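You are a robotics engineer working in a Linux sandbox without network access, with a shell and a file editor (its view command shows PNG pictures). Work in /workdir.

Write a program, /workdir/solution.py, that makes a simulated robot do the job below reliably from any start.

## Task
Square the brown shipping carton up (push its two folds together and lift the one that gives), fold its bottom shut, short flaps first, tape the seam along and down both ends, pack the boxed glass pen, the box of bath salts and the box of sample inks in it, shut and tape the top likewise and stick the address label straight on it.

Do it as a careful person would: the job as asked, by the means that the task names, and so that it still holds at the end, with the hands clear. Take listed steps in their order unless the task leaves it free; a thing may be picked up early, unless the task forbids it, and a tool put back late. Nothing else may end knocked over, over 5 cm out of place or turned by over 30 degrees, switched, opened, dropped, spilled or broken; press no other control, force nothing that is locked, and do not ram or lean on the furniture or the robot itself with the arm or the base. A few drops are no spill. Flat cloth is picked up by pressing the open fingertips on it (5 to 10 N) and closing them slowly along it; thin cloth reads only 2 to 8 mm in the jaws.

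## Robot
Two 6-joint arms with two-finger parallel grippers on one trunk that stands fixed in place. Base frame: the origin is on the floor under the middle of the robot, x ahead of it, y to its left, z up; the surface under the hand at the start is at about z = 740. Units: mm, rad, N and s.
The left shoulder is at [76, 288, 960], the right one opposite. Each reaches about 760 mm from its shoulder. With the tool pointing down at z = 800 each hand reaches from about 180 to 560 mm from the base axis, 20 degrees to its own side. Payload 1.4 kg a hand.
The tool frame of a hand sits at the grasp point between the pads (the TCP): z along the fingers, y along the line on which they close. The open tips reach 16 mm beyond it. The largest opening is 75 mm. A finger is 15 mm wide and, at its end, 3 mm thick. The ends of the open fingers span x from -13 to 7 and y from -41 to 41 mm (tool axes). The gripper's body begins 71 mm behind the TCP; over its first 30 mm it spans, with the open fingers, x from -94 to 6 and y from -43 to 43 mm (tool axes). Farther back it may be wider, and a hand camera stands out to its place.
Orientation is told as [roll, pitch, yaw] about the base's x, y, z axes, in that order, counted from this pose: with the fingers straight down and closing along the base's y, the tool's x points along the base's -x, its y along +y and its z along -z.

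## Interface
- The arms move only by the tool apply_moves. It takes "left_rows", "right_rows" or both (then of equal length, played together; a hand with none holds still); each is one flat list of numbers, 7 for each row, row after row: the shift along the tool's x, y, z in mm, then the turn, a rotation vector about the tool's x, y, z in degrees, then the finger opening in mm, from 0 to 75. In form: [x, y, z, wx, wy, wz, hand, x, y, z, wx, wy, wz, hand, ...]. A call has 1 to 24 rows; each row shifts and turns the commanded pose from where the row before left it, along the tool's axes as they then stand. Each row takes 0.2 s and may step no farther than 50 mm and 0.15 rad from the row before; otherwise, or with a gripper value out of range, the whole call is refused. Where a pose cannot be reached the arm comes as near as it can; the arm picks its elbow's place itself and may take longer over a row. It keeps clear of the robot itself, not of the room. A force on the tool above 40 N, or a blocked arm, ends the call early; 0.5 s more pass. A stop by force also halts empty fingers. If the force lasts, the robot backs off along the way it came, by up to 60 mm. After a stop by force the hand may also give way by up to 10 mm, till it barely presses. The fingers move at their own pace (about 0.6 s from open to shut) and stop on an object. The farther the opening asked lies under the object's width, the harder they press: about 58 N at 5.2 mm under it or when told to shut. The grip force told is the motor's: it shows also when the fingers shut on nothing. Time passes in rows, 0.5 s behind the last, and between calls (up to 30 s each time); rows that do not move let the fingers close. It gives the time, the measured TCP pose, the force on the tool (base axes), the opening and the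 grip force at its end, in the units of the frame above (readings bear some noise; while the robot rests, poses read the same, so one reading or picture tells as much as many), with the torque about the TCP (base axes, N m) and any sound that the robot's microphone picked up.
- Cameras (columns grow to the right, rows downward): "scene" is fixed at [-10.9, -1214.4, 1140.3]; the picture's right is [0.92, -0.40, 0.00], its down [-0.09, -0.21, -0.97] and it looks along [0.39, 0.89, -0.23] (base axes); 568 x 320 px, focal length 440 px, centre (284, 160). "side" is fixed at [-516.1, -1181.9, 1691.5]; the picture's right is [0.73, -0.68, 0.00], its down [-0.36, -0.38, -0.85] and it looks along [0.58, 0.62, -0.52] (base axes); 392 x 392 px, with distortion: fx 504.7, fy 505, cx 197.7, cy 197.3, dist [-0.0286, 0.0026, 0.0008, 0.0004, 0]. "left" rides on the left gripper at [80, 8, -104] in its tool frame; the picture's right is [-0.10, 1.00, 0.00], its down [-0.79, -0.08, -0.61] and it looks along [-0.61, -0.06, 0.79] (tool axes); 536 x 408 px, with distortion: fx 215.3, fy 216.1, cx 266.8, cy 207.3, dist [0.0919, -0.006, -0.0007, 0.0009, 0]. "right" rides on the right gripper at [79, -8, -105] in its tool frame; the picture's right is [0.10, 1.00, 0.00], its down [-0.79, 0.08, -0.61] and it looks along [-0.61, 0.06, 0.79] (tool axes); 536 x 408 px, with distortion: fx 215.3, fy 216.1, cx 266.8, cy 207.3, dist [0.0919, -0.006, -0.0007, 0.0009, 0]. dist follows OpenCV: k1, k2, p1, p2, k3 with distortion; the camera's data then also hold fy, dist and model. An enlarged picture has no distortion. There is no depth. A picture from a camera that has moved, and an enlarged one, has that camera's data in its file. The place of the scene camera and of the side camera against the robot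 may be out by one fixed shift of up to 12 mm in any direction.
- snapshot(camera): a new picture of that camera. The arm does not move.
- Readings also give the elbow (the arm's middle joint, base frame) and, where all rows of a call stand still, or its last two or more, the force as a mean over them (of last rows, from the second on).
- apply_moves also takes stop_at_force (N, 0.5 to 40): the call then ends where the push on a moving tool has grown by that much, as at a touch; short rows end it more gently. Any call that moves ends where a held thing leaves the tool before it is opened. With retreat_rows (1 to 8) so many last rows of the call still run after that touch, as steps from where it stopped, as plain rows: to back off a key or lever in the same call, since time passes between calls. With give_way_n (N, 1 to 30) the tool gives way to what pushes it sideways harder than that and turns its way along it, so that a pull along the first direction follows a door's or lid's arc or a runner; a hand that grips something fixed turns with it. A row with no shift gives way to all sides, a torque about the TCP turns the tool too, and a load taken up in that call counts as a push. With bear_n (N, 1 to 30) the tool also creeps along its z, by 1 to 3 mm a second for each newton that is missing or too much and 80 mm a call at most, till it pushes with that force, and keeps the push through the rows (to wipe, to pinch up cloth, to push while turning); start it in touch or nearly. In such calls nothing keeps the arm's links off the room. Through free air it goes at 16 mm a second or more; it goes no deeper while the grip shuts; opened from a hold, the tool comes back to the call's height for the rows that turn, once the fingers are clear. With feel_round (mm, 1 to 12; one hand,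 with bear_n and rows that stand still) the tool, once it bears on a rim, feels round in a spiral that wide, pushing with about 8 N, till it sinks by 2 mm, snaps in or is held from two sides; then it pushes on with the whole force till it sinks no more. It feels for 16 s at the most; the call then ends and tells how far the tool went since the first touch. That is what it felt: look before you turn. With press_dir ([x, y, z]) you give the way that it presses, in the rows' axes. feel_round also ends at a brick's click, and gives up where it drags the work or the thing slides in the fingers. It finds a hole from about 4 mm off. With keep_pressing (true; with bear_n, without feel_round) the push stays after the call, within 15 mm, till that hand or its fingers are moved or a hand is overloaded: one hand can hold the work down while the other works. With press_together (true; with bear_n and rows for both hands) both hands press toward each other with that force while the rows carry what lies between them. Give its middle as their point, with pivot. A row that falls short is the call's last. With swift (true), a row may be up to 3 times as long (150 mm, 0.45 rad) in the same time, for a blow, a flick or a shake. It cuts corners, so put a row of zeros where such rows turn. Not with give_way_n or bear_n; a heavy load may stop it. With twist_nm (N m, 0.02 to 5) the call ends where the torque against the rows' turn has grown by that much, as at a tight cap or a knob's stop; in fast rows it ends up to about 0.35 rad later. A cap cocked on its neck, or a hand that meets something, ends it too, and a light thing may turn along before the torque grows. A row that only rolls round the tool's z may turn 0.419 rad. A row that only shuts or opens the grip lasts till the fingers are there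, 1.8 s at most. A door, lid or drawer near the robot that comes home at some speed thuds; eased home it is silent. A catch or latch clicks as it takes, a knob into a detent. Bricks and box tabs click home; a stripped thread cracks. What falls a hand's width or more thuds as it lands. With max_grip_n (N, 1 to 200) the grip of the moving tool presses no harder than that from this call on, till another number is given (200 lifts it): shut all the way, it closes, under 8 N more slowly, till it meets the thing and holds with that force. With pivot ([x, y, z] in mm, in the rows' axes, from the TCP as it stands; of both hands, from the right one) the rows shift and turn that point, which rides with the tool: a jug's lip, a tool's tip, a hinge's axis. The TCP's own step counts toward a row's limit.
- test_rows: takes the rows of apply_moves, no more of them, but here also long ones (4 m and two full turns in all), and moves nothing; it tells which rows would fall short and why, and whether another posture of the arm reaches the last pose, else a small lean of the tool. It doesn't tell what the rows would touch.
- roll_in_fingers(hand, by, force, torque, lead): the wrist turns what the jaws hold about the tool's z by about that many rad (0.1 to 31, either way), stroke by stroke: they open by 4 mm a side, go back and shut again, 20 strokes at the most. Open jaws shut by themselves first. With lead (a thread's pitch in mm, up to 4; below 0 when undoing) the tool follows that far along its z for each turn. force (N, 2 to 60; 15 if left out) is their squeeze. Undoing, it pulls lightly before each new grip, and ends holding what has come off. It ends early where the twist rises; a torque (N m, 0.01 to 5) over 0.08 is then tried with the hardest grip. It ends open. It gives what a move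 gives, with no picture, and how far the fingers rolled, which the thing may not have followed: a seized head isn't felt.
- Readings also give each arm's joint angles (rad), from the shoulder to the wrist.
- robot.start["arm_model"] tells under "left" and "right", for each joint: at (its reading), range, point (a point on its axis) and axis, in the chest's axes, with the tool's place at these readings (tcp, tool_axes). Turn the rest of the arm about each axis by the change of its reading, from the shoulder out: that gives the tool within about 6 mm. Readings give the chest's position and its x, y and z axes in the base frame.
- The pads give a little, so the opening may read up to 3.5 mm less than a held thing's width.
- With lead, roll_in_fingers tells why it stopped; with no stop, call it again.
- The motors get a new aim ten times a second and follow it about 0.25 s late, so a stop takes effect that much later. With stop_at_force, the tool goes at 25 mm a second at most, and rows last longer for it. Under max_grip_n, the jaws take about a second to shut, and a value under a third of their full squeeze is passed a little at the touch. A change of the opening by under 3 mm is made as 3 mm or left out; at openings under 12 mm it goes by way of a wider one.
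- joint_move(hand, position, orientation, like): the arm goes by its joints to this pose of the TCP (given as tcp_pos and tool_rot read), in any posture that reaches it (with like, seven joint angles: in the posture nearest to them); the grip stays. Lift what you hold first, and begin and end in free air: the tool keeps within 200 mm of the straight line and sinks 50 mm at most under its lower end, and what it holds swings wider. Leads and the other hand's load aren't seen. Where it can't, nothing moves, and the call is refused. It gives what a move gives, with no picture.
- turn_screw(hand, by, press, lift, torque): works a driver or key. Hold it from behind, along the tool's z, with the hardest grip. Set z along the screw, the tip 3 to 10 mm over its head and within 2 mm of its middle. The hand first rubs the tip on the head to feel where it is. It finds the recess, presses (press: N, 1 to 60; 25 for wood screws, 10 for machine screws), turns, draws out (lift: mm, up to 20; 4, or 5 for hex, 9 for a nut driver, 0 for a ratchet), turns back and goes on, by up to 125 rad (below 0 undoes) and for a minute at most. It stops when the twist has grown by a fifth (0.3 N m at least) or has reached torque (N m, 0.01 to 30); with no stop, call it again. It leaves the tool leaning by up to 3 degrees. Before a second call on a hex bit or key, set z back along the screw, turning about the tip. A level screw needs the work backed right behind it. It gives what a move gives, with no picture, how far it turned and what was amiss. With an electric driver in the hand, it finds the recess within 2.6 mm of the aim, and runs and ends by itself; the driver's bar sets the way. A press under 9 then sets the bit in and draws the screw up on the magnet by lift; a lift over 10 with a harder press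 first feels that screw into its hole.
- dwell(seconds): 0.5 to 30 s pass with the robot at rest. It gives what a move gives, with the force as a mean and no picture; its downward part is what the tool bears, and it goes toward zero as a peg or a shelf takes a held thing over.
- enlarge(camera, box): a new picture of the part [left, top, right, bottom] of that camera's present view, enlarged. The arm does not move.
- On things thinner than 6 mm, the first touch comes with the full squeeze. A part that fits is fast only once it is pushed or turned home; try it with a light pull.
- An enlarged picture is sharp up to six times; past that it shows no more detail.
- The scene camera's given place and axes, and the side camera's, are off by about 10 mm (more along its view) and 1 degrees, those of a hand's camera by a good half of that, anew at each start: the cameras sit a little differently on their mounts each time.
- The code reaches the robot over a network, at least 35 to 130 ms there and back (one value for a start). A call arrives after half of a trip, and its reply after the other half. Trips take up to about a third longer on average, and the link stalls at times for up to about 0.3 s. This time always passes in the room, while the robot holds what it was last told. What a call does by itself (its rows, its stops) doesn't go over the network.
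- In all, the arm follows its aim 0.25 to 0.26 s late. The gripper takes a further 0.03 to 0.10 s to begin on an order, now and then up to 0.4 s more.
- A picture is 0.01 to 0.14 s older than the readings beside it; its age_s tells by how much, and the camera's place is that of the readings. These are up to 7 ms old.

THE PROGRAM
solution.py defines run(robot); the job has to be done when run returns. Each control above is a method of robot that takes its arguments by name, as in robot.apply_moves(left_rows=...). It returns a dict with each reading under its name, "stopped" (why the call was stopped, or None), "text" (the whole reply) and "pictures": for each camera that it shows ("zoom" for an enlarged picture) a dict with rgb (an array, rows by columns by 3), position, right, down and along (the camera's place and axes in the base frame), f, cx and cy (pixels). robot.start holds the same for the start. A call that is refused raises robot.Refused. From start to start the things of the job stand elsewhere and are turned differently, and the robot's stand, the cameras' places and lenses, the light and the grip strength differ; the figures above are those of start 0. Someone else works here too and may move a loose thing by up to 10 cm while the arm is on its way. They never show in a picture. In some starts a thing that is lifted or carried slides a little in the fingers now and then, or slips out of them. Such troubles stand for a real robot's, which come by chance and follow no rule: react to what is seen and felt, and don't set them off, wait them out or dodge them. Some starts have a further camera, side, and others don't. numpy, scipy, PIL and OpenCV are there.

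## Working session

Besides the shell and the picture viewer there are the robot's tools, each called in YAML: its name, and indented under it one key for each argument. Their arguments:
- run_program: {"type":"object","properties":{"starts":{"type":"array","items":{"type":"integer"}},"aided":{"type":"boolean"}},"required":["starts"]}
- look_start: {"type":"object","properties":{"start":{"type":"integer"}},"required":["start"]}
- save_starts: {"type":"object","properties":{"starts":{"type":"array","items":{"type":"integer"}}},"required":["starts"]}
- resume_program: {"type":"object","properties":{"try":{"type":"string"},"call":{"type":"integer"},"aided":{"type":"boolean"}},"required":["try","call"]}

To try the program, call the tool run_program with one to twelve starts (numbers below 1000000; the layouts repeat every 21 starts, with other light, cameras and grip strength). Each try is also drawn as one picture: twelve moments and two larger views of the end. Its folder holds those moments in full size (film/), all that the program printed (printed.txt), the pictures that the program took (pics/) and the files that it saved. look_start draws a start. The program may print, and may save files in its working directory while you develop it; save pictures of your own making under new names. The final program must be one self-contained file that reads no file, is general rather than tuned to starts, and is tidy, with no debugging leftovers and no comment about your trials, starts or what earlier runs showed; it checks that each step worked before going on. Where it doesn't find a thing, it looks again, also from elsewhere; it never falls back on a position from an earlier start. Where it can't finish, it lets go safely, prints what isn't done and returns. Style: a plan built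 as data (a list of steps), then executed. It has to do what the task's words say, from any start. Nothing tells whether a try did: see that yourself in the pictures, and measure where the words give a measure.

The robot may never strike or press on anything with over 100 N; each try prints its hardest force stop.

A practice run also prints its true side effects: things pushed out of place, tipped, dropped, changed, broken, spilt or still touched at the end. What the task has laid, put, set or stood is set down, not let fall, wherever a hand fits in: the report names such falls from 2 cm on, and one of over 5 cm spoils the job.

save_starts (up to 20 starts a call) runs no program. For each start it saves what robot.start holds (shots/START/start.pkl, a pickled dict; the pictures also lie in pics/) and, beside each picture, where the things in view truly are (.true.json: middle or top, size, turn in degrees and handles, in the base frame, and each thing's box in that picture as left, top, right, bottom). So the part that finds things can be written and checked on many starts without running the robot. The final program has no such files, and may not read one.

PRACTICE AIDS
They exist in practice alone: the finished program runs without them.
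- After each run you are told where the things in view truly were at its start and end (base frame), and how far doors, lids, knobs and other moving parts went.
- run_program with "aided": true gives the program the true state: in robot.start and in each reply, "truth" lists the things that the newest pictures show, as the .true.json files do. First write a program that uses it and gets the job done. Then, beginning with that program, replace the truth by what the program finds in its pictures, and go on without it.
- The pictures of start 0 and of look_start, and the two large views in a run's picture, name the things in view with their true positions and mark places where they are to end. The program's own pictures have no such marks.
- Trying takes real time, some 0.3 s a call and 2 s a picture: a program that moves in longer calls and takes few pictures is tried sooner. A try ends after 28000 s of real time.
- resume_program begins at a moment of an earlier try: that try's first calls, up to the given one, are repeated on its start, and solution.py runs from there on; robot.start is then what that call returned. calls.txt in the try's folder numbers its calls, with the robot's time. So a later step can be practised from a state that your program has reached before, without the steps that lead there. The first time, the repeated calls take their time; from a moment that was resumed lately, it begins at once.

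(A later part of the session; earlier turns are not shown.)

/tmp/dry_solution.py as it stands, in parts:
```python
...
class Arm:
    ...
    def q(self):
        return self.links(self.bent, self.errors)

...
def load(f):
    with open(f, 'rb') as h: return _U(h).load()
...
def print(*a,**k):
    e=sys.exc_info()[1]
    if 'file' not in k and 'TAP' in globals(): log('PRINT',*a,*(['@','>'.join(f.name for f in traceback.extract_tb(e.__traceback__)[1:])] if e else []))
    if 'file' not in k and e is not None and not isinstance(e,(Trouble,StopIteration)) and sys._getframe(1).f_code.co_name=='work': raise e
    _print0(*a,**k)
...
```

```bash
cd /workdir && cat src/rig.py
```

```text
# ----------------------------------------------------------------------------------------------------------------------
# Moving and looking
# ----------------------------------------------------------------------------------------------------------------------

TRUNK = [Box(pose(), [-200, -420, 740], [164, 420, 885]), Box(pose(), [-120, -55, 800], [0, 55, 1800])]
PARKED = {"left": np.array([0.12, -0.3, 1.95, 1.15, 1.57, 0]), "right": np.array([-0.4, -0.2, 1.9, 1.2, 1.57, 0])}
JOINT_WEIGHTS = np.array([1.0, 1, 0.8, 0.5, 0.4, 0.25])
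Way = namedtuple("Way", "poses qs picks cost")


def joint_line(a, b, step=0.04):
    return np.linspace(a, b, 2 + int(np.abs(b - a).max() / step))[1:]


def between(ours, theirs):
    """For rows of two sets of balls, how near they come to each other."""
    (a, a_radii), (b, b_radii) = ours, theirs
    squares = (a ** 2).sum(-1)[:, :, None] + (b ** 2).sum(-1)[:, None] - 2 * a @ b.transpose(0, 2, 1)
    return (np.sqrt(np.maximum(squares, 0)) - a_radii[:, None] - b_radii).min(axis=(1, 2))


class Rig:
    """Both arms, their cameras and the things that they must keep clear of."""

    def __init__(self, robot):
        self.robot = robot
        self.left, self.right = self.arms = [Arm(name, robot.start) for name in HANDS]
        self.obstacles, self.heard = {}, ""
        self.squeeze = 0.0                                        # mm by which plans may cut into their safety margins
        self.random = np.random.default_rng(0)

    def other(self, arm):
        return self.right if arm is self.left else self.left

    def besides(self, *names):
        """The boxes of all obstacles but these."""
        return [box for name, boxes in self.obstacles.items() if name not in names for box in boxes]

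    @contextmanager
    def without(self, *names, **instead):
        """For planning, lets these obstacles be gone for a while, and others be there instead."""
        obstacles, self.obstacles = self.obstacles, {name: boxes for name, boxes in self.obstacles.items() if name not in names} | instead
        try:
            yield
        finally:
            self.obstacles = obstacles

    def call(self, name, **arguments):
        try:
            reply = getattr(self.robot, name)(**arguments)
        except self.robot.Refused as refusal:
            raise Trouble(f"the robot refused {name}: {refusal}") from refusal
        self.heard += " ".join(re.findall(r"heard:.*", reply["text"]))
        if "left_tcp_pos" in reply:
            for arm in self.arms:
                arm.read(reply)
        return reply

    def look(self, arm, at=None, span=None):
        """A picture of the hand's camera, or one enlarged to so many mm around a point."""
        if at is None:
            picture = Picture(self.call("snapshot", camera=arm.name)["pictures"][arm.name])
        else:
            seen = apply(inv(arm.tool @ arm.camera), at)
            (u, v), half = arm.lens.project(seen)[0], np.clip(arm.lens.focal[0] * span / 2 / seen[2], 34, 200)
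            u, v = np.clip(u, 1.3 * half, arm.lens.width - 1.3 * half), np.clip(v, half, arm.lens.height - half)
            box = [int(k) for k in (u - 1.3 * half, v - half, u + 1.3 * half, v + half)]
            picture = Picture(self.call("enlarge", camera=arm.name, box=box)["pictures"]["zoom"])
        return self.placed(arm, picture)

    def watch(self, arm, points, distances, elevations=(35, 80), bearings=(-180, 180)):
        """A picture of these points, from a free posture that shows them well.

        Distances, elevations and bearings are the ranges in which the camera may be, from the points' middle."""
        middle, other = np.mean(points, axis=0), self.other(arm)
        far, up, about, roll, above = self.random.uniform(*np.transpose([distances, elevations, bearings, (-180, 180), (5, 28)]), (3000, 5)).T
        eyes = middle + far[:, None] * (spun(Z, np.radians(about)) @ spun(Y, -np.radians(up)))[..., 0]
        tools = arm.aimed(eyes, middle, roll, above)
        qs, slack = arm.chain.inverse(tools)
        qs, cameras = qs[slack > 0.05], tools[slack > 0.05] @ arm.camera
        seen = (points - cameras[:, None, :3, 3]) @ cameras[:, :3, :3]
        lens = arm.lens
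        lens.hidden = arm.own_mask(lens)
        shown = lens.clear(lens.project(seen.reshape(-1, 3))).reshape(seen.shape[:2]) & (seen[..., 2] > 15)
        centres, radii = other.balls(other.goal)
        balls = (centres - cameras[:, None, :3, 3]) @ cameras[:, :3, :3]
        shown &= ((balls ** 2).sum(axis=2)[:, None] - np.maximum(unit(seen) @ balls.swapaxes(1, 2), 0) ** 2 > radii ** 2).all(axis=2)
        costs = np.linalg.norm((qs - arm.goal) * JOINT_WEIGHTS, axis=1) - 10 * shown.mean(axis=1) + far[slack > 0.05] / 300
        qs = qs[np.argsort(costs)[:150]]
        for q in qs[self.clearance(arm, qs) > 25][:3] if len(qs) else ():
            try:
                self.travel(arm, q)
                return self.look(arm)
            except Trouble:
                continue
        return self.look(arm)

    def placed(self, arm, picture):
        picture.arm, picture.bent, picture.tool = arm, arm.bent, arm.tool
        picture.frame, other = picture.tool @ arm.camera, self.other(arm)
        ours, theirs = (np.column_stack([centres[0], radii]) for centres, radii in (arm.balls(arm.q), other.balls(other.q)))
        picture.cover(arm.own_mask(picture), np.vstack([ours[:9], theirs]))
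        grey = picture.find_grey()
        picture.grey = arm.grey = arm.grey if grey is None else grey
        return picture

    def play(self, paths, pushes=None, **options):
        """Moves arms through rows of joint angles, together. Tells whether they went all the way."""
        count, pushes = max(len(path) for path in paths.values()), pushes or {}
        rows, states = {arm: [] for arm in paths}, {arm: [] for arm in paths}
        for k in range(count):
            aims = {}
            for arm, path in paths.items():
                q = path[min(k, len(path) - 1)]
                arm.way = np.where(np.abs(q - arm.goal) > 1e-3, np.sign(q - arm.goal), arm.way)
                if arm in pushes:
                    arm.push = pushes[arm][min(k, len(pushes[arm]) - 1)]
                arm.goal, aims[arm] = q, arm.aim(q)
            parts = 1 + int(max(max(np.divide(gap(arm.sent, aims[arm]), (49, 8.4))) for arm in paths))
            for arm in paths:
                start = arm.sent
                for part in range(parts):
                    aim = blend(start, aims[arm], (part + 1) / parts)
                    step, arm.sent = inv(arm.sent) @ aim, aim
                    rows[arm].append([*step[:3, 3], *np.degrees(logm(step[:3, :3])), arm.grip])
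                    states[arm].append((arm.sent, arm.goal, arm.push))
        for done in range(0, len(next(iter(rows.values()))), 24):
            batch = {arm.name + "_rows": np.ravel(rows[arm][done:done + 24]).tolist() for arm in paths}
            reply = self.call("apply_moves", **batch, **options)
            short = dict(re.findall(r"(left|right) hand out of reach\D*(\d+)", reply["text"]))
            if reply["stopped"] or short:
                for arm in paths:
                    if reply["stopped"] or arm.name in short:
                        arm.resume()
                    else:
                        arm.sent, arm.goal, arm.push = states[arm][done + min(map(int, short.values())) - 1]
            if any(arm.has_lost_load() for arm in paths):
                raise Trouble("a hand has lost what it held")
            if reply["stopped"] or short:
                return False
        return True

    def settle(self, *arms, within=2.0, at=TIP, rounds=3):
        """Corrects the aims until the tools have come to where they are wanted. Tells whether nothing is in their way."""
        def miss(arm):
            return max(np.linalg.norm(apply(arm.tool, at) - apply(arm.target, at)), gap(arm.tool, arm.target)[1] / 0.7)

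        for _ in range(rounds):
            before = {arm: (miss(arm), arm.lead) for arm in arms if miss(arm) > within}
            if not before:
                break
            for arm in before:
                error = arm.goal - arm.q
                error[np.abs(error) < 1e-3] = 0
                arm.lead = np.clip(arm.lead + 0.9 * error, -0.35, 0.35)
                arm.way = np.where(error != 0, np.sign(error), arm.way)
            self.play({arm: [arm.goal] for arm in before})
            if any(miss(arm) > max(5, 0.7 * was) for arm, (was, _) in before.items()):
                for arm, (_, lead) in before.items():
                    arm.lead = lead
                return False
        return True

    def fingers(self, openings, **options):
        """Opens or shuts fingers, and waits till they are at rest."""
        for arm, opening in openings.items():
            arm.grip = float(opening)
        for _ in range(3):
            before = {arm: arm.width for arm in openings}
            self.play({arm: [arm.goal] * 3 for arm in openings}, **options)
            if all(min(abs(arm.width - arm.grip), 4 * abs(arm.width - before[arm])) < 3 for arm in openings):
                break

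    def straight(self, goals, thrusts=None, step=25.0, degrees=6.0, rows=1, at=TIP, **options):
        """Moves tools together along straight lines, each to a pose or through a list of poses.

        Thrusts are the forces with which the point "at" of a tool shall push when it gets to these poses."""
        point = {arm: pose(at[arm] if isinstance(at, dict) else at) for arm in goals}
        keys = {arm: np.array([arm.target, *np.reshape(poses, (-1, 4, 4))]) @ point[arm] for arm, poses in goals.items()}
        count = len(next(iter(keys.values()))) - 1
        marks = [k + (part + 1) / parts for k in range(count)
                 for parts in [max(rows, *(len(line(poses[k:k + 2], step, degrees)) for poses in keys.values()))]
                 for part in range(parts)]
        paths, pushes = {}, {}
        for arm, poses in keys.items():
            legs = [int(np.ceil(mark)) - 1 for mark in marks]
            paths[arm] = arm.follow([blend(poses[k], poses[k + 1], mark - k) for k, mark in zip(legs, marks)] @ inv(point[arm]))
            if paths[arm] is None:
                raise Trouble(f"the {arm.name} arm cannot follow its way")
            forces = np.vstack([arm.thrust, np.broadcast_to((thrusts or {}).get(arm, np.zeros(3)), (count, 3))])
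            pushes[arm] = [arm.bend_for(q, forces[k] + (mark - k) * (forces[k + 1] - forces[k]), point[arm][:3, 3])
                           for q, k, mark in zip(paths[arm], legs, marks)]
            arm.thrust = forces[-1]
        if not self.play(paths, pushes, **options):
            raise Trouble("a move has been stopped short")

    def clearance(self, arm, qs, ignore=(), grip=None, other=None, touched=(), thrust=None):
        """For rows of joint angles, how near the arm and its load come to anything.

        The other arm counts where it stands, or at the given angles; ignore names obstacles, "table" or "arm".
        The touched boxes count as well, but not for the fingertips, which push with the given thrust."""
        centres, radii = arm.balls(qs, grip)
        room = np.full(len(centres), 200.0)
        if "table" not in ignore:
            room = np.minimum(room, (centres[..., 2] - radii - TABLE).min(axis=1))
        for box in TRUNK:
            room = np.minimum(room, (box.distance(centres[:, 4:]) - radii[4:]).min(axis=1))
        if room.min() < 30:
            hand, sizes = arm.commanded_balls(qs, grip)
            room = np.minimum(room, (TRUNK[0].distance(hand[:, len(arm.link_of):]) - sizes[len(arm.link_of):]).min(axis=1) - 3)
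        shoulder = np.linalg.norm(centres[:, 15:, None] - centres[:, None, :4], axis=-1) - radii[15:, None] - radii[:4]
        room = np.minimum(room, shoulder.min(axis=(1, 2)) - 10)
        for box in self.besides(*ignore):
            room = np.minimum(room, (box.distance(centres) - radii).min(axis=1))
        for box in touched:
            apart = box.distance(centres[:, :-8]) - radii[:-8]
            room = np.minimum(room, (apart + np.where(radii[:-8] < 8.5, 8, 0)).min(axis=1))
        if "arm" not in ignore:
            partner = self.other(arm)
            room = np.minimum(room, between((centres, radii), partner.balls(partner.goal if other is None else other)) - 8)
            theirs = partner.commanded_balls(partner.goal + partner.push if other is None else other)
            for aims in [qs] if thrust is None else [qs, qs + arm.bend_for(qs, thrust)]:
                room = np.minimum(room, between(arm.commanded_balls(aims, grip), theirs))
        return room

    def plan(self, arm, layers, costs=0.0, links=None, touched=None, others=None, room=5.0, **scene):
        """Finds the best row of poses, one out of each layer, or None.

        Links tell which choice may follow which (True: only the same one); else any that differs little may. For each
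        layer, touched gives boxes that only the fingertips may come near, and others the other arm's angles."""
        layers = np.asarray(layers)
        qs, slack = (a.reshape(layers.shape[:2] + a.shape[1:]) for a in arm.chain.inverse(layers))
        price = np.where(slack > 0, costs + 60 * np.maximum(0.3 - slack, 0) ** 2, np.inf)
        alive, totals, parents = [], None, []
        for k in range(len(layers)):
            here = np.flatnonzero(np.isfinite(price[k]))
            if k and len(here):
                allowed = here[:, None] == alive[-1] if links is True else np.ones((len(here), len(totals)), bool)
                to, of = np.nonzero(allowed if np.ndim(links) < 2 else links[np.ix_(here, alive[-1])])
                steps, ways = np.abs(qs[k, here[to]] - qs[k - 1, alive[-1][of]]), np.full(allowed.shape, np.inf)
                ways[to, of] = np.where(steps.max(axis=1) < 0.9, totals[of] + 6 * (steps ** 2).sum(axis=1), np.inf)
                here, ways = (a[np.isfinite(ways).any(axis=1)] for a in (here, ways))
            if not len(here):
                return None
            free = self.clearance(arm, qs[k, here], other=None if others is None else others[k],
                                  touched=touched[k] if touched else (), **scene)
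            good = free >= room - self.squeeze
            if not good.any():
                return None
            totals = price[k, here[good]] + 0.01 * np.maximum(25 - free[good], 0) ** 2
            if k:
                totals += ways[good].min(axis=1)
                parents.append(ways[good].argmin(axis=1))
            alive.append(here[good])
        picks = [np.argmin(totals)]
        for parent in parents[::-1]:
            picks.insert(0, parent[picks[0]])
        picks = [options[pick] for options, pick in zip(alive, picks)]
        rows = np.arange(len(layers))
        return Way(layers[rows, picks], qs[rows, picks], picks, totals.min())

    def choose(self, arm, ways, costs=0.0, **options):
        """The best of several rows of poses, or None."""
        return self.plan(arm, np.swapaxes(ways, 0, 1), np.divide(costs, len(ways[0])), True, **options)

    def plan_both(self, wishes):
        """Ways for both arms that keep clear of each other, or None. The wishes are the arguments of plan."""
        best = None
        for leader, follower in (self.arms, self.arms[::-1]):
            one = self.plan(leader, **{**wishes[leader], "ignore": (*wishes[leader].get("ignore", ()), "arm")})
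            if one is None:
                return None
            with leader.supposing(grip=wishes[leader]["grip"]):
                two = self.plan(follower, **wishes[follower], others=one.qs)
            if two is not None and (best is None or one.cost + two.cost < sum(way.cost for way in best.values())):
                best = {leader: one, follower: two}
        return best

    def route(self, arm, goal, ignore=(), margin=22.0):
        """A way through free air from where the arm stands to these joint angles, or None."""
        start = arm.goal
        ends = np.array([start, goal])
        near_ends = np.minimum(self.clearance(arm, ends, ignore) - 2, margin)
        weight = JOINT_WEIGHTS

        def free(a, b):
            qs = joint_line(a, b)
            away = np.abs((qs[:, None] - ends) * weight).sum(axis=2)
            return (self.clearance(arm, qs, ignore) >= np.minimum(margin, (near_ends + 40 * away).min(axis=1))).all()

        def grow(tree, towards, reach):
            nodes, parents = tree
            k = np.argmin((((np.array(nodes) - towards) * weight) ** 2).sum(axis=1))
            distance = np.linalg.norm((towards - nodes[k]) * weight)
            new = nodes[k] + (towards - nodes[k]) * min(1, reach / max(distance, 1e-9))
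            if not free(nodes[k], new):
                return None
            nodes.append(new)
            parents.append(k)
            return new

        def branch(tree):
            k, nodes = len(tree[0]) - 1, []
            while k >= 0:
                nodes.append(tree[0][k])
                k = tree[1][k]
            return nodes

        way = [start, goal] if free(start, goal) else None
        trees = [([start], [-1]), ([goal], [-1])]
        for n in range(1500):
            if way:
                break
            towards = start + (goal - start) * self.random.random() + self.random.normal(0, 0.25 + n / 1200, 6) / np.sqrt(weight)
            new = grow(trees[n % 2], np.clip(towards, arm.chain.low, arm.chain.high), self.random.uniform(0.08, 0.5))
            if new is not None and grow(trees[1 - n % 2], new, 9) is not None:
                way = branch(trees[0])[::-1] + branch(trees[1])[1:]
        if not way:
            return None
        if len(way) > 2:
            way = [start] + [q for a, b in zip(way, way[1:]) for q in joint_line(a, b, 0.2)]
            for _ in range(40):
                i, j = np.sort(self.random.integers(0, len(way), 2))
                if j > i + 1 and free(way[i], way[j]):
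                    way = way[:i + 1] + list(joint_line(way[i], way[j], 0.2)) + way[j + 1:]
        return np.array([q for a, b in zip(way, way[1:]) for q in joint_line(a, b, 0.02)])

    def travel(self, arm, goal, ignore=(), pace=1.0):
        """Takes the arm through free air to a pose or to joint angles."""
        if np.ndim(goal) == 2:
            (goal,), (slack,) = arm.chain.inverse(goal)
            if slack < -0.03:
                raise Trouble(f"a pose is out of the {arm.name} arm's reach")
        for _ in range(3):
            way = self.route(arm, goal, ignore)
            if way is None:
                break
            tools = arm.chain.motions(np.vstack([arm.goal, way]))[:, 5] @ arm.chain.tool
            lengths = [max(np.divide(gap(a, b), (38, 6.8))) for a, b in zip(tools, tools[1:])]
            lengths = np.maximum(lengths, np.abs(np.diff(np.vstack([arm.goal, way]), axis=0)).max(axis=1) / 0.16) / pace
            marks = np.r_[0, np.cumsum(lengths)]
            stops = np.linspace(0, marks[-1], 2 + int(marks[-1]))[1:]
            rows = np.column_stack([np.interp(stops, marks, column) for column in np.vstack([arm.goal, way]).T])
            arm.relax()
            if self.play({arm: rows}):
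                return
            self.withdraw(arm)
        raise Trouble(f"the {arm.name} arm finds no free way")

    def park(self, arm):
        """Takes an arm out of the way."""
        if np.abs(arm.goal - PARKED[arm.name]).max() > 0.1:
            self.travel(arm, PARKED[arm.name])

    def gather(self, goals):
        """Takes the arms to their joint angles, first the one that the other leaves more room for."""
        def room(arm):
            return between(arm.balls(joint_line(arm.goal, goals[arm])), self.other(arm).balls(self.other(arm).goal)).min()
        order = sorted(goals, key=room, reverse=True)
        if len(order) > 1 and room(order[0]) < 35:
            self.park(order[1])
        for arm in order:
            self.travel(arm, goals[arm])

    def withdraw(self, arm):
        """Ends all pushing, and backs the hand off from what it may touch."""
        arm.goal = arm.q
        arm.relax()
        self.play({arm: [arm.goal] * 2})
        if self.clearance(arm, arm.goal)[0] < 20:
            back = -arm.target[:3, 2]
            ways = [line([arm.target, shifted(arm.target, 45 * unit(way))], 15) for way in (back, back + Z, Z, back + 0.3 * Z + arm.side * Y)]
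            ways = [qs for qs in map(arm.follow, ways) if qs is not None]
            if ways:
                self.play({arm: max(ways, key=lambda qs: self.clearance(arm, qs).sum())})
```

```bash
cd /workdir && cat src/handling.py
```

```text
# ----------------------------------------------------------------------------------------------------------------------
# Handling the carton with the fingertips
# ----------------------------------------------------------------------------------------------------------------------


def downward_turns(count, rolls):
    """Orientations of a tool, spread evenly from straight down to a little above level."""
    k = np.arange(count) + 0.5
    heights, bearings = -1 + 1.15 * k / count, k * np.pi * (3 - np.sqrt(5))
    ways = np.column_stack([np.sqrt(1 - heights ** 2) * np.cos(bearings), np.sqrt(1 - heights ** 2) * np.sin(bearings), heights])
    return np.array([axes(way, Z) @ rot(Z, roll) for way in ways for roll in np.arange(rolls) * 360 / rolls])


COARSE_TURNS, FINE_TURNS = downward_turns(90, 16), downward_turns(220, 16)
RISE = 20                                                         # how far over their middles the upright carton's walls are clamped
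STEEPEST = 13                                                     # fingertips that point down farther slide on an upright wall
LEVEL_TURNS = np.array([axes(rot(Z, swing) @ rot(X, -pitch) @ Y, Z) @ rot(Z, roll)
                        for pitch in (8, STEEPEST) for swing in range(-44, 17, 4) for roll in range(0, 360, 20)])
TABLE_TOP = Box(pose(), [0, -2000, 0], [2000, 2000, TABLE])


def touching(point, normal, turns):
    """For each orientation, the tool's pose with which the fingertips touch a surface at this point."""
    depth = (-(normal @ turns) @ TIP_CORNERS.T).max(axis=-1)
    return poses_of(point + depth[..., None] * normal - turns @ TIP, turns)


def fingertip_layers(points, normals, lean, weight=1.0, turns=FINE_TURNS, steady=True):
    """The poses with which closed fingertips may touch each of these points, leaning by so much at most, and their costs.

    A steady hand keeps its orientation."""
    leans = np.degrees(np.arccos(-normals @ turns[:, :, 2].T))
    allowed = leans < lean
    useful = allowed.all(axis=0) if steady else allowed.any(axis=0)
    return dict(layers=[touching(point, normal, turns[useful]) for point, normal in zip(points, normals)],
                costs=np.where(allowed, weight * (leans / 60) ** 2, np.inf)[:, useful], links=steady or None)


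def paired_turns(rolls, leans):
    """Orientations with which both open fingertips touch a face that looks along y, and which may follow which."""
    turns = np.array([rot(Y, roll) @ axes(-Y, X) @ rot(Y, lean) for roll in rolls for lean in leans])
    roll, lean = np.divmod(np.arange(len(turns)), len(leans))
    return turns, (roll[:, None] == roll) & (np.abs(lean[:, None] - lean) <= 2), np.tile(leans, len(rolls))


Carry = namedtuple("Carry", "ways grips pushes end")
Bend = namedtuple("Bend", "ways bed phases")
Fold = namedtuple("Fold", "ways flaps angles creasing creases")
Creasing = namedtuple("Creasing", "last place radii moments")
Touch = namedtuple("Touch", "tip tilt force opening", defaults=[0 * Z, 0])
Hold = namedtuple("Hold", "corner left right")
Phase = namedtuple("Phase", "holds settle wait", defaults=[False, 0])

DRAGS = [(lean, [x, y, 9], [190, -y, 12.5]) for lean in (30, 40) for x, y in ((-40, 0), (-80, 0), (-80, -40), (-80, 40))]
SET = 0.6                                                         # the share of a bend that a crease keeps
CREASINGS = {SHORT_WALLS: Creasing(148, 0, ([0, 90, 148], [62, 56, 38]), ([0, 17, 60, 90, 150], [0, 350, 370, 260, 170])),
             LONG_WALLS: Creasing(90, -20, ([0, 90], [60, 54]), ([0, 14, 25, 55, 70, 90], [0, 350, 430, 430, 340, 260]))}


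def at_folds(corner, share=1.0, left_off=(0, 0, 0), right_off=(0, 0, 0)):
    """The left fingertips on the table at the left fold, and the right ones pushing the right fold toward them."""
    sine, cosine, beyond = np.sin(np.radians(corner)), np.cos(np.radians(corner)), max(corner - 90, 0)
    fold = np.array([LENGTH / 2 + WIDTH * cosine + BOARD * sine + 5 - beyond / 15, 0, WIDTH * sine - 3.2 + beyond / 10])
    force = share * np.interp(corner, [5, 8, 12, 20, 30, 45, 60, 90], [24, 22, 19, 14, 10, 7, 5, 4])
    push, down = force * unit(fold + LENGTH / 2 * X), (2 + 0.15 * force) * (not np.any(left_off))
    return Hold(corner, Touch(np.add([-117, 0, 1], left_off), np.interp(corner, [60, 100], [45, 57]), push * [1, 1, 0] - down * Z),
                Touch(fold + right_off, np.interp(corner, [0, 30, 80, 110], [0, -10, -10, 8]), -push))


def astride(corner, along=0.0, down=0.0, right_off=(0, 0, 0), left_off=(0, 0, 0), opening=32):
    """The right fingers astride the raised fold, one on the upper wall and one on the right wall; the left ones at the left fold."""
    tilt, slope = np.interp(corner, [104, 136], [-30, -10]), np.radians(max(corner, 60))
    half = rot(Y, -tilt) @ X * opening / 2
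    fold = LENGTH / 2 * X + rot(Y, -corner) @ X * WIDTH + BOARD * np.array([1 / np.tan(slope / 2), 0, 2])
    on_wall = fold + 2 * half[2] * np.array([1 / np.tan(slope), 0, 1])
    return Hold(corner, at_folds(max(corner, 100), 0.7, left_off).left,
                Touch(on_wall - half + right_off, tilt, np.array([-along, 0, -down]), opening))


ASIDE = (-115, 0, 170)


def raising(corner):
    """The phases that push the two folds together until the walls lean past upright, and let them spring back."""
    def beyond(*angles):
        return [at_folds(max(angle, corner)) for angle in angles]
    return [Phase([at_folds(corner, 0, (-18, 0, 40), (15, 0, 48)), at_folds(corner, 0, (-7, 0, 0.5), (10, 0, 0))], settle=True),
            Phase([at_folds(corner, 0)] + beyond(2, 5, 8, 13)),
            Phase(beyond(19, 24, 30, 42, 54)),
            Phase(beyond(66, 78, 90, 100, 108, 116), wait=12),
            Phase([at_folds(104, 0), at_folds(90, 0), at_folds(76, 0), at_folds(62, 0, (-12, 0, 3), (12, 0, 0)),
                   at_folds(62, 0, (-24, 0, 45), (17, 0, 50))])]


def overbending(corner, wait=15):
    """The phases that take the walls from their resting angle to their stop, from where they spring back square."""
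    return [Phase([astride(corner, right_off=(12, 0, 34)), astride(corner, right_off=(11, 0, 6))], settle=True),
            Phase([astride(corner, 0, 1, (9, 0, 0)), astride(corner, 1, 1.5), astride((corner + 90) / 2, 3, 2.5), astride(90, 3.5, 3),
                   astride(102, 3.5, 4), astride(114, 1, 7.5)]),
            Phase([astride(114, 0.5, 7.5, left_off=off) for off in ((-26, 0, 10), (-62, 0, 60), ASIDE)]),
            Phase([astride(angle, 0, 7, left_off=ASIDE) for angle in (121, 128, 136)], wait=wait),
            Phase([astride(angle, 0, down, (4, 0, 0), ASIDE) for angle, down in ((125, 4), (114, 3), (102, 2), (90, 1))]
                  + [astride(90, 0, 0, off, ASIDE) for off in ((10, 0, 6), (14, 0, 36))])]


class Handling:
    """What the two hands do with the carton."""

    def __init__(self, rig):
        self.rig, self.carton, self.guesses, self.bent = rig, None, [], []

    def place_carton(self, carton):
        self.carton = carton
        self.rig.obstacles["carton"] = carton.boxes()

    def expect(self, carton, *alternatives, bent=()):
        """Notes what the carton should be like after the next action, what else it may be like, and which flaps are bent."""
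        self.guesses, self.bent = [carton, self.carton, *alternatives], bent

    def has_room(self, stages, margin=3.0):
        """Whether the carton keeps clear of all other things in these stages."""
        points = np.vstack([box.skeleton() for stage in stages for box in stage.boxes()])
        points = np.vstack([points] + [points * [1, 1, 0] + Z * (TABLE + height) for height in (15, 74)])
        return all(box.distance(points).min() > margin - self.rig.squeeze for box in self.rig.besides("carton"))

    def go_to(self, ways, grips=None):
        """Takes the hands through free air to where their ways begin."""
        self.rig.fingers(grips or dict.fromkeys(ways, 0))
        self.rig.gather({arm: way.qs[0] for arm, way in ways.items()})
        self.rig.settle(*ways, within=1.2)
        self.note("arrived")

    def plan_touches(self, tracks, stages, away=(20, 20), **limits):
        """Ways for the closed fingertips along rows of points and normals, from and to a little off the surface."""
        wishes, touched = {}, [[TABLE_TOP, *stage.boxes()] for stage in stages[:1] + stages + stages[-1:]]
        for arm, track in tracks.items():
            points, normals = np.array([track[0], *track, track[-1]]).swapaxes(0, 1)
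            points[[0, -1]] += np.c_[list(away)] * normals[[0, -1]]
            wishes[arm] = dict(**fingertip_layers(points, normals, **limits), grip=0, ignore=("carton", "table"), room=4, touched=touched)
        return self.rig.plan_both(wishes)

    def plan_slide(self, carton, goal):
        """How two fingertips drag the flat carton to another site, or None."""
        stages = [carton] + [carton.copy(frame) for frame in line([carton.frame, goal.frame], 40, 8)]
        for lean, *spots in DRAGS if self.has_room(stages[2:] + stages[-1:]) else ():
            tracks = {arm: np.array([apply(bed_of(stage), spot) for stage in stages]) for arm, spot in zip(self.rig.arms, spots)}
            ways = self.plan_touches({arm: [(point, Z) for point in track] for arm, track in tracks.items()}, stages, lean=lean)
            if ways:
                return Carry(ways, None, {arm: unit(track[-1] - track[0] + 1e-6) for arm, track in tracks.items()}, stages[-1])
        return None

    def slide(self, plan):
        rig, ways = self.rig, plan.ways
        self.expect(plan.end)
        self.go_to(ways)
        rig.straight({arm: way.poses[[1, 1]] for arm, way in ways.items()}, {arm: [0 * Z, -5 * Z] for arm in ways}, rows=3)
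        rig.straight({arm: way.poses[2:-1] for arm, way in ways.items()}, {arm: 1.7 * plan.pushes[arm] - 5 * Z for arm in ways}, step=10)
        self.place_carton(plan.end)
        rig.straight({arm: way.poses[-2:] for arm, way in ways.items()}, rows=3)

    def plan_bending(self, carton, phases):
        """How both hands' closed fingertips go through the holds of these phases on the lying carton, or None."""
        def hand(touch, pitch):
            turned = bed[:3, :3] @ rot(X, pitch) @ axes(rot(Y, -touch.tilt) @ -Z, -Y)
            return pose(apply(bed, touch.tip) - turned @ TIP, turned)
        bed, holds, pitches = bed_of(carton), [hold for phase in phases for hold in phase.holds], np.arange(-24, 49, 12)
        stages = [lying_carton(bed, hold.corner) for hold in holds]
        ways = self.has_room(stages[::2]) and self.rig.plan_both({
            arm: dict(layers=[[hand(getattr(hold, arm.name), pitch) for pitch in pitches] for hold in holds], costs=(pitches / 40) ** 2,
                      links=np.abs(pitches[:, None] - pitches) <= 12, grip=getattr(holds[0], arm.name).opening, ignore=("carton", "table"), room=2,
                      touched=[[TABLE_TOP, *stage.boxes()] for stage in stages])
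            for arm in self.rig.arms})
        return Bend(ways, bed, phases) if ways else None

    def bend(self, plan):
        """Takes the fingertips through the phases, and checks that the carton keeps up with them."""
        rig, (ways, bed, phases), done = self.rig, plan, 0
        self.expect(*(lying_carton(bed, corner) for corner in (phases[-1].holds[-1].corner + 3, 78, 48, 32, 16)))
        self.go_to(ways, {arm: getattr(phases[0].holds[0], arm.name).opening for arm in ways})
        for phase in phases:
            part, done = slice(done, done + len(phase.holds)), done + len(phase.holds)
            thrusts = {arm: [bed[:3, :3] @ getattr(hold, arm.name).force for hold in phase.holds] for arm in ways}
            rig.straight({arm: way.poses[part] for arm, way in ways.items()}, thrusts, rows=4)
            self.place_carton(lying_carton(bed, phase.holds[-1].corner))
            self.note("bent", phase.holds[-1].corner)
            if phase.settle:
                rig.settle(rig.right, within=0.6)
            if max(gap(arm.tool, arm.target)[0] for arm in ways) > 28:
                raise Trouble("the fingertips have slipped off the carton")
            if phase.wait:
                rig.call("dwell", seconds=phase.wait)

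    def plan_tumble(self, carton, goal):
        """How the hands lift the carton between its short walls, turn it about its long axis and set it down, or None.

        The left hand's open fingertips turn it; it pivots on the closed fingertips of the right."""
        rig = self.rig
        frames = [carton.copy(frame).rested().frame for frame in line([carton.frame, goal.frame], 70, 15)]
        frames = [carton.frame] * 2 + [shifted(frame, 20 * Z) for frame in [carton.frame] + frames] + frames[-1:] * 2
        stages = [carton.copy(frame) for frame in frames]
        spot = np.array([0, BOARD / 2, RISE * (TOP in (carton.up, goal.up))])
        faces = {arm: np.array([stage.wall(carton.short_wall(arm.side)) for stage in stages]) @ pose(spot) for arm in rig.arms}
        for face in faces.values():
            face[[0, -1]] = face[[0, -1]] @ pose(22 * Y)
        turns, links, leans = paired_turns(np.arange(0, 360, 15), np.arange(-21, 29, 7))
        drives = faces[rig.left][:, None] @ touching(0 * Y, Y, turns)
        on_wall = spot[2] + 41 * np.abs(turns[:, 2, 1]) < HEIGHT / 2 - 10
        costs = np.where(on_wall & (-drives[..., 2, 2] <= np.sin(np.radians(STEEPEST))), (leans / 25) ** 2, np.inf)
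        pivots = fingertip_layers(faces[rig.right][:, :3, 3], faces[rig.right][:, :3, 1], 36, 3, LEVEL_TURNS)
        scene = dict(ignore=("carton",), touched=[stage.boxes() for stage in stages])
        ways = self.has_room(stages[2:-1]) and rig.plan_both({rig.left: dict(layers=drives, costs=costs, links=links, grip=75, **scene),
                                                              rig.right: dict(**pivots, grip=0, **scene)})
        pushes = {arm: -face[:, :3, 1] for arm, face in faces.items()}
        return Carry(ways, {rig.left: 75, rig.right: 0}, pushes, stages[-1]) if ways else None

    def tumble(self, plan, force=9.0):
        rig, (ways, grips, pushes, end) = self.rig, plan
        self.expect(end, self.carton.at(end.site))
        self.go_to(ways, grips)
        rig.straight({arm: shifted(way.poses[1], 2 * pushes[arm][1]) for arm, way in ways.items()}, rows=5)
        rig.straight({arm: way.poses[1] for arm, way in ways.items()}, {arm: force * pushes[arm][1] for arm in ways}, rows=4)
        self.note("clamped")
        rig.straight({arm: way.poses[2:-1] for arm, way in ways.items()}, {arm: force * pushes[arm][2:-1] for arm in ways}, step=12, degrees=3)
        self.note("carried")
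        self.place_carton(end)
        rig.straight({arm: way.poses[-2:] for arm, way in ways.items()}, rows=4)

    def plan_push(self, carton, goal):
        """How two fingertips push the standing carton toward another site, or None.

        They turn it by opposite corners of its short walls, or shove it crosswise by a long wall."""
        stages = [carton] + [carton.copy(frame) for frame in line([carton.frame, goal.frame], 40, 12)]
        turning, across = goal.site[2] - carton.site[2], apply(inv(seam_of(carton)), goal.frame[:3, 3])[1]
        tracks = {}
        for arm in self.rig.arms:
            if abs(turning) < 10 < abs(across):
                normal = -np.sign(across) * Y
                point = (WIDTH / 2 + BOARD) * normal - 75 * arm.side * X
            else:
                normal = -arm.side * X
                point = (LENGTH / 2 + BOARD) * normal + 55 * np.sign(turning) * np.cross(Z, normal)
            tracks[arm] = [(apply(seam, point - 42 * Z), seam[:3, :3] @ normal) for seam in map(seam_of, stages)]
        ways = self.has_room(stages[1:]) and self.plan_touches(tracks, stages, lean=70, weight=2, turns=COARSE_TURNS, steady=False)
        return Carry(ways, None, None, stages[-1]) if ways else None

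    def push(self, plan):
        rig, ways = self.rig, plan.ways
        self.expect(plan.end)
        self.go_to(ways)
        rig.straight({arm: way.poses[1:-1] for arm, way in ways.items()}, step=6, degrees=3)
        rig.settle(*ways)
        self.note("pushed")
        self.place_carton(plan.end)
        rig.straight({arm: way.poses[-1] for arm, way in ways.items()}, step=10)

    def plan_folding(self, carton, walls):
        """How the closed fingertips fold the upper flaps of the short or the long walls, or None."""
        creasing, end = CREASINGS[walls], carton.up
        flaps = {arm: (carton.short_wall(arm.side) if walls == SHORT_WALLS else carton.long_wall(arm.side), end) for arm in self.rig.arms}
        start = min(min(carton.flaps[flap] for flap in flaps.values()), 80)
        angles = np.linspace(start, creasing.last, 2 + int((creasing.last - start) / 18))
        stages = [carton.folded(walls, end, angle) for angle in angles]
        tracks = {arm: [(apply(face, [creasing.place * arm.side, BOARD / 2, np.interp(angle, *creasing.radii)]), face[:3, 1])
                        for angle in angles for face in [carton.flap(*flap, angle)]] for arm, flap in flaps.items()}
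        ways = self.plan_touches(tracks, stages, away=(14, 0), lean=80, weight=4, turns=COARSE_TURNS, steady=False)
        return ways and Fold(ways, flaps, angles, creasing, {arm: carton.flap(*flap, 0) for arm, flap in flaps.items()})

    def push_flaps(self, plan, angle, thrusts):
        """Takes the fingertips to where the flaps have this angle. The thrusts are given in the flaps' frames."""
        place = np.interp(angle, plan.angles, np.arange(len(plan.angles)))
        k = min(int(place), len(plan.angles) - 2)
        turns = {arm: crease[:3, :3] @ rot(X, angle) for arm, crease in plan.creases.items()}
        self.rig.straight({arm: blend(way.poses[k + 1], way.poses[k + 2], place - k) for arm, way in plan.ways.items()},
                          {arm: turns[arm] @ thrusts[arm] for arm in turns}, rows=2)
        return turns

    def fold(self, plan, hold=4):
        """Folds two flaps toward each other step by step, holds them for their creases to set, and lets them spring back.

        Tells whether they went all the way."""
        (start, last), walls = plan.angles[[0, -1]], [wall for wall, _ in plan.flaps.values()]
        self.expect(self.carton.folded(walls, self.carton.up, SET * last), bent=list(plan.flaps.values()))
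        self.go_to(plan.ways)
        extras = {arm: np.zeros(3) for arm in plan.ways}
        self.push_flaps(plan, start, extras)
        for angle in [*np.linspace(start, last, int((last - start) / 7))[1:], *[last] * hold]:
            moment = np.interp(angle - start, *plan.creasing.moments)
            for _ in range(4):
                thrusts = {arm: extra - Y * moment / np.interp(angle, *plan.creasing.radii) for arm, extra in extras.items()}
                turns = self.push_flaps(plan, angle, thrusts)
                lags = {arm: arm.lag() for arm in extras}
                extras = {arm: np.clip(extras[arm] + 0.6 * lags[arm][1] @ turns[arm], -9, 9) for arm in extras}
                worst = max(np.linalg.norm(error) for error, _ in lags.values())
                if worst < (4 if angle == last else 7):
                    break
            if worst > 14:
                break
            if angle == last:
                self.rig.call("dwell", seconds=2)
        self.note("folded", angle)
        for back, share in zip(np.linspace(angle, max(SET * angle - 6, start), 5)[1:], (0.6, 0.3, 0.1, 0)):
            self.push_flaps(plan, back, {arm: share * thrust for arm, thrust in thrusts.items()})
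        self.place_carton(self.carton.folded(walls, self.carton.up, max(SET * angle, start)))
        self.rig.straight({arm: shifted(arm.target, 22 * unit(Z + (crease[:3, :3] @ rot(X, back))[:, 1])) for arm, crease in plan.creases.items()})
        return worst < 14
```

```bash
cd /workdir && cat exp/fr.py && python3 - <<'E'
import pickle,numpy as np
np.set_printoptions(precision=2,suppress=True,linewidth=200)
F=np.array([0.18, 0.65, 0.4, 0.25, 0.45, 0.35])
for s in (0,5,6):
    d=pickle.load(open(f'runs/077_start{s}/fr.pkl','rb'))
    print('start',s,len(d))
    for arm in ('left','right'):
        for kind in ('travel',3,-3,1,-1):
            r=[x for x in d if x[0]==arm and x[2]==kind]
            if not r: continue
            e=np.degrees(np.array([x[5] for x in r])); w=np.array([x[4] for x in r])
            print(arm,kind,len(r),'mean way*err',(e*w).mean(0),'sd',(e*w).std(0))
E
```

```text
def run(robot):
    begin(robot); rig=Rig(TAP); rig.obstacles['unseen']=UNSEEN; rng=np.random.default_rng(1); out=[]
    for k in range(7):
        for arm in rig.arms:
            for _ in range(400):
                T=pose([rng.uniform(300,480),arm.side*rng.uniform(130,330),rng.uniform(900,1020)],rot(Z,rng.uniform(-60,60))@rot(X,rng.uniform(-50,50))@rot(Y,rng.uniform(-30,20))@DOWN)
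                (q,),(sl,)=arm.chain.inverse(T)
                if sl>.15 and rig.clearance(arm,q)[0]>60: break
            rig.travel(arm,q); out.append((arm.name,k,'travel',arm.goal,arm.way,arm.goal-arm.q))
        s=rng.choice([-1,1],6)
        for d in (3,-3,1,-1,-1):
            rig.play({a:[a.goal+np.radians(d)*s*f for f in (.5,1)] for a in rig.arms})
            for a in rig.arms: out.append((a.name,k,d,a.goal,a.way,a.goal-a.q))
    pickle.dump(out,open('fr.pkl','wb'))
start 0 84
left travel 7 mean way*err [ 0.06  0.05  0.12  0.17 -0.08  0.14] sd [0.17 0.17 0.21 0.41 0.13 0.17]
left 3 7 mean way*err [ 0.03  0.06  0.34  0.25  0.04 -0.11] sd [0.16 0.25 0.22 0.22 0.15 0.22]
left -3 7 mean way*err [ 0.08  0.03 -0.01  0.24  0.04  0.02] sd [0.07 0.15 0.2  0.2  0.15 0.19]
left 1 7 mean way*err [0.09 0.05 0.29 0.16 0.03 0.03] sd [0.14 0.26 0.24 0.17 0.16 0.19]
left -1 14 mean way*err [ 0.07  0.1   0.1   0.16 -0.01  0.07] sd [0.16 0.18 0.24 0.2  0.16 0.16]
right travel 7 mean way*err [ 0.06 -0.07  0.09  0.1   0.12  0.1 ] sd [0.11 0.17 0.17 0.19 0.15 0.17]
right 3 7 mean way*err [ 0.13 -0.04 -0.08  0.08  0.05  0.22] sd [0.13 0.25 0.2  0.33 0.16 0.18]
right -3 7 mean way*err [ 0.    0.14  0.16 -0.02 -0.06 -0.07] sd [0.1  0.09 0.22 0.26 0.13 0.22]
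right 1 7 mean way*err [ 0.02  0.1   0.07  0.12  0.1  -0.06] sd [0.1  0.25 0.1  0.1  0.15 0.15]
right -1 14 mean way*err [ 0.04 -0.03  0.03 -0.05  0.15  0.03] sd [0.1  0.3  0.2  0.23 0.15 0.18]
start 5 84
left travel 7 mean way*err [0.13 0.01 0.23 0.25 0.02 0.07] sd [0.09 0.18 0.13 0.15 0.27 0.19]
left 3 7 mean way*err [-0.02 -0.01  0.15  0.14 -0.05  0.19] sd [0.12 0.19 0.23 0.13 0.16 0.17]
left -3 7 mean way*err [0.11 0.04 0.11 0.25 0.01 0.07] sd [0.1  0.12 0.19 0.23 0.13 0.09]
left 1 7 mean way*err [ 0.05  0.18  0.22  0.17 -0.09  0.08] sd [0.06 0.21 0.3  0.17 0.08 0.19]
left -1 14 mean way*err [0.06 0.02 0.07 0.18 0.13 0.11] sd [0.06 0.1  0.16 0.12 0.17 0.14]
right travel 7 mean way*err [ 0.01 -0.15  0.01  0.23  0.08  0.  ] sd [0.11 0.2  0.19 0.22 0.08 0.19]
right 3 7 mean way*err [ 0.07 -0.02  0.21  0.26  0.05  0.07] sd [0.08 0.16 0.25 0.21 0.15 0.13]
right -3 7 mean way*err [ 0.1  -0.12  0.02  0.07  0.06 -0.06] sd [0.07 0.18 0.16 0.27 0.07 0.19]
right 1 7 mean way*err [ 0.07 -0.09  0.22  0.2   0.13  0.04] sd [0.12 0.19 0.21 0.23 0.11 0.17]
right -1 14 mean way*err [ 0.03 -0.03  0.05  0.06  0.08 -0.09] sd [0.07 0.17 0.24 0.25 0.16 0.14]
start 6 84
left travel 7 mean way*err [ 0.05  0.12  0.22  0.27 -0.17  0.18] sd [0.19 0.27 0.28 0.33 0.21 0.12]
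left 3 7 mean way*err [ 0.04 -0.1   0.15  0.38  0.03 -0.03] sd [0.16 0.15 0.39 0.31 0.11 0.25]
left -3 7 mean way*err [ 0.15  0.04 -0.16  0.24  0.06  0.04] sd [0.22 0.15 0.29 0.31 0.22 0.17]
left 1 7 mean way*err [ 0.02  0.11  0.2   0.11 -0.07 -0.01] sd [0.09 0.21 0.37 0.2  0.18 0.18]
left -1 14 mean way*err [ 0.09 -0.16 -0.11  0.17  0.01 -0.05] sd [0.2  0.15 0.24 0.26 0.16 0.18]
right travel 7 mean way*err [-0.04 -0.17 -0.08 -0.11  0.04 -0.01] sd [0.2  0.25 0.29 0.24 0.18 0.31]
right 3 7 mean way*err [ 0.28 -0.08  0.24  0.28  0.02  0.32] sd [0.14 0.09 0.25 0.28 0.24 0.31]
right -3 7 mean way*err [-0.04 -0.11  0.07  0.32 -0.06  0.06] sd [0.14 0.31 0.39 0.28 0.13 0.39]
right 1 7 mean way*err [ 0.22 -0.02  0.07  0.06  0.09 -0.03] sd [0.19 0.39 0.22 0.11 0.07 0.24]
right -1 14 mean way*err [ 0.06 -0.1  -0.03  0.04  0.02  0.2 ] sd [0.09 0.26 0.25 0.2  0.15 0.19]
```

```bash
cd /workdir && python3 - <<'E'
import pickle,numpy as np
np.set_printoptions(precision=2,suppress=True,linewidth=200)
for s in (0,5,6):
    d=pickle.load(open(f'runs/077_start{s}/fr.pkl','rb'))
    for arm in ('left','right'):
        r=[x for x in d if x[0]==arm]
        e=np.degrees(np.array([x[5] for x in r])); w=np.array([x[4] for x in r]); q=np.array([x[3] for x in r])
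        out=[]
        for j in range(6):
            A=np.c_[w[:,j],np.ones(len(r))]; c=np.linalg.lstsq(A,e[:,j],rcond=None)[0]
            res=e[:,j]-A@c
            # ripple
            best=min((np.std(e[:,j]-B@np.linalg.lstsq(B,e[:,j],rcond=None)[0]),n) for n in np.arange(2,130,.5) for B in [np.c_[A,np.sin(n*q[:,j]),np.cos(n*q[:,j])]])
            out.append(f"{np.sqrt((e[:,j]**2).mean()):.2f}>{res.std():.2f}>{best[0]:.2f}@{best[1]:<5} f{c[0]:+.2f} b{c[1]:+.2f}")
        print(s,arm[0],' | '.join(out))
d=pickle.load(open(f'runs/077_start6/fr.pkl','rb'))
for x in [x for x in d if x[0]=='right'][:18]: print(x[2],np.degrees(x[3]),x[4],np.degrees(x[5]))
E
```

```text
0 l 0.16>0.14>0.11@115.5 f+0.07 b+0.06 | 0.22>0.20>0.18@114.0 f+0.06 b-0.05 | 0.30>0.23>0.19@4.5   f+0.17 b-0.10 | 0.32>0.25>0.23@127.5 f+0.19 b-0.02 | 0.16>0.16>0.14@92.0  f+0.01 b+0.02 | 0.20>0.19>0.17@117.0 f+0.04 b-0.04
0 r 0.13>0.10>0.09@85.5  f+0.05 b+0.05 | 0.25>0.21>0.20@87.5  f+0.01 b-0.13 | 0.21>0.20>0.16@93.5  f+0.05 b+0.01 | 0.25>0.24>0.22@79.0  f+0.03 b-0.03 | 0.19>0.16>0.13@18.0  f+0.09 b+0.03 | 0.21>0.20>0.16@12.0  f+0.04 b-0.07
5 l 0.12>0.09>0.09@123.5 f+0.07 b-0.02 | 0.17>0.17>0.15@36.5  f+0.04 b+0.00 | 0.25>0.19>0.17@19.0  f+0.15 b-0.09 | 0.25>0.16>0.14@71.0  f+0.19 b-0.01 | 0.19>0.18>0.14@9.0   f+0.02 b-0.06 | 0.19>0.15>0.13@94.5  f+0.10 b-0.06
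5 r 0.11>0.07>0.06@2.0   f+0.06 b+0.06 | 0.20>0.17>0.16@59.5  f-0.07 b-0.08 | 0.25>0.17>0.15@20.5  f+0.11 b-0.17 | 0.29>0.20>0.17@27.5  f+0.15 b+0.16 | 0.15>0.12>0.11@60.0  f+0.08 b+0.05 | 0.17>0.14>0.13@121.0 f-0.02 b+0.10
6 l 0.20>0.17>0.14@19.5  f+0.08 b+0.07 | 0.22>0.22>0.20@129.5 f-0.02 b-0.02 | 0.35>0.35>0.30@20.5  f+0.03 b-0.02 | 0.37>0.25>0.22@111.0 f+0.22 b-0.15 | 0.19>0.19>0.14@28.0  f-0.02 b-0.00 | 0.20>0.20>0.17@113.5 f+0.02 b+0.05
6 r 0.21>0.19>0.16@8.0   f+0.09 b+0.03 | 0.30>0.25>0.24@96.0  f-0.10 b-0.13 | 0.30>0.30>0.26@83.5  f+0.04 b-0.01 | 0.29>0.27>0.23@2.0   f+0.11 b-0.00 | 0.17>0.16>0.15@22.5  f+0.02 b-0.04 | 0.33>0.29>0.26@69.5  f+0.13 b+0.09
travel [ 19.14  19.16  98.79  68.58 127.23  23.67] [-1.  1.  1. -1.  1. -1.] [ 0.41 -0.24  0.46  0.02 -0.03  0.66]
3 [ 22.14  16.16 101.79  65.58 124.23  26.67] [ 1. -1.  1. -1. -1.  1.] [ 0.36 -0.05  0.54 -0.32  0.05  0.6 ]
-3 [ 19.14  19.16  98.79  68.58 127.23  23.67] [-1.  1. -1.  1.  1. -1.] [-0.05  0.05  0.14  0.15 -0.03  0.38]
1 [ 20.14  18.16  99.79  67.58 126.23  24.67] [ 1. -1.  1. -1. -1.  1.] [ 0.25 -0.64  0.55 -0.13  0.05  0.14]
-1 [ 19.14  19.16  98.79  68.58 127.23  23.67] [-1.  1. -1.  1.  1. -1.] [ 0.   -0.18  0.36 -0.13  0.08  0.09]
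-1 [ 18.14  20.16  97.79  69.58 128.23  22.67] [-1.  1. -1.  1.  1. -1.] [-0.08 -0.05 -0.06  0.08  0.11 -0.34]
travel [ -6.12   5.3  103.83  54.24  62.01  39.13] [-1. -1.  1. -1. -1.  1.] [-0.21  0.02 -0.23 -0.04 -0.14  0.15]
3 [ -3.12   8.3  106.83  51.24  65.01  42.13] [ 1.  1.  1. -1.  1.  1.] [ 0.32 -0.17  0.25 -0.32  0.24  0.51]
-3 [ -6.12   5.3  103.83  54.24  62.01  39.13] [-1. -1. -1.  1. -1. -1.] [ 0.25  0.37 -0.73  0.15  0.15  0.18]
1 [ -5.12   6.3  104.83  53.24  63.01  40.13] [ 1.  1.  1. -1.  1.  1.] [ 0.32  0.36 -0.2  -0.17  0.12  0.23]
-1 [ -6.12   5.3  103.83  54.24  62.01  39.13] [-1. -1. -1.  1. -1. -1.] [ 0.08 -0.04 -0.04 -0.25  0.15  0.01]
-1 [ -7.12   4.3  102.83  55.24  61.01  38.13] [-1. -1. -1.  1. -1. -1.] [-0.01 -0.06  0.28 -0.29 -0.22 -0.13]
travel [  2.21   5.55 106.94  66.13  72.55 -23.45] [ 1.  1.  1.  1.  1. -1.] [-0.2  -0.31  0.08  0.04 -0.3  -0.19]
3 [  5.21   8.55 103.94  69.13  69.55 -20.45] [ 1.  1. -1.  1. -1.  1.] [ 0.34 -0.02 -0.39  0.21  0.12  0.66]
-3 [  2.21   5.55 106.94  66.13  72.55 -23.45] [-1. -1.  1. -1.  1. -1.] [-0.19 -0.17  0.3  -0.44 -0.19  0.1 ]
1 [  3.21   6.55 105.94  67.13  71.55 -22.45] [ 1.  1. -1.  1. -1.  1.] [ 0.12 -0.52  0.06 -0.03 -0.05  0.15]
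-1 [  2.21   5.55 106.94  66.13  72.55 -23.45] [-1. -1.  1. -1.  1. -1.] [-0.19 -0.46  0.19 -0.04 -0.3  -0.13]
-1 [  1.21   4.55 107.94  65.13  73.55 -24.45] [-1. -1.  1. -1.  1. -1.] [ 0.02 -0.31  0.1   0.1  -0.1  -0.1 ]
```

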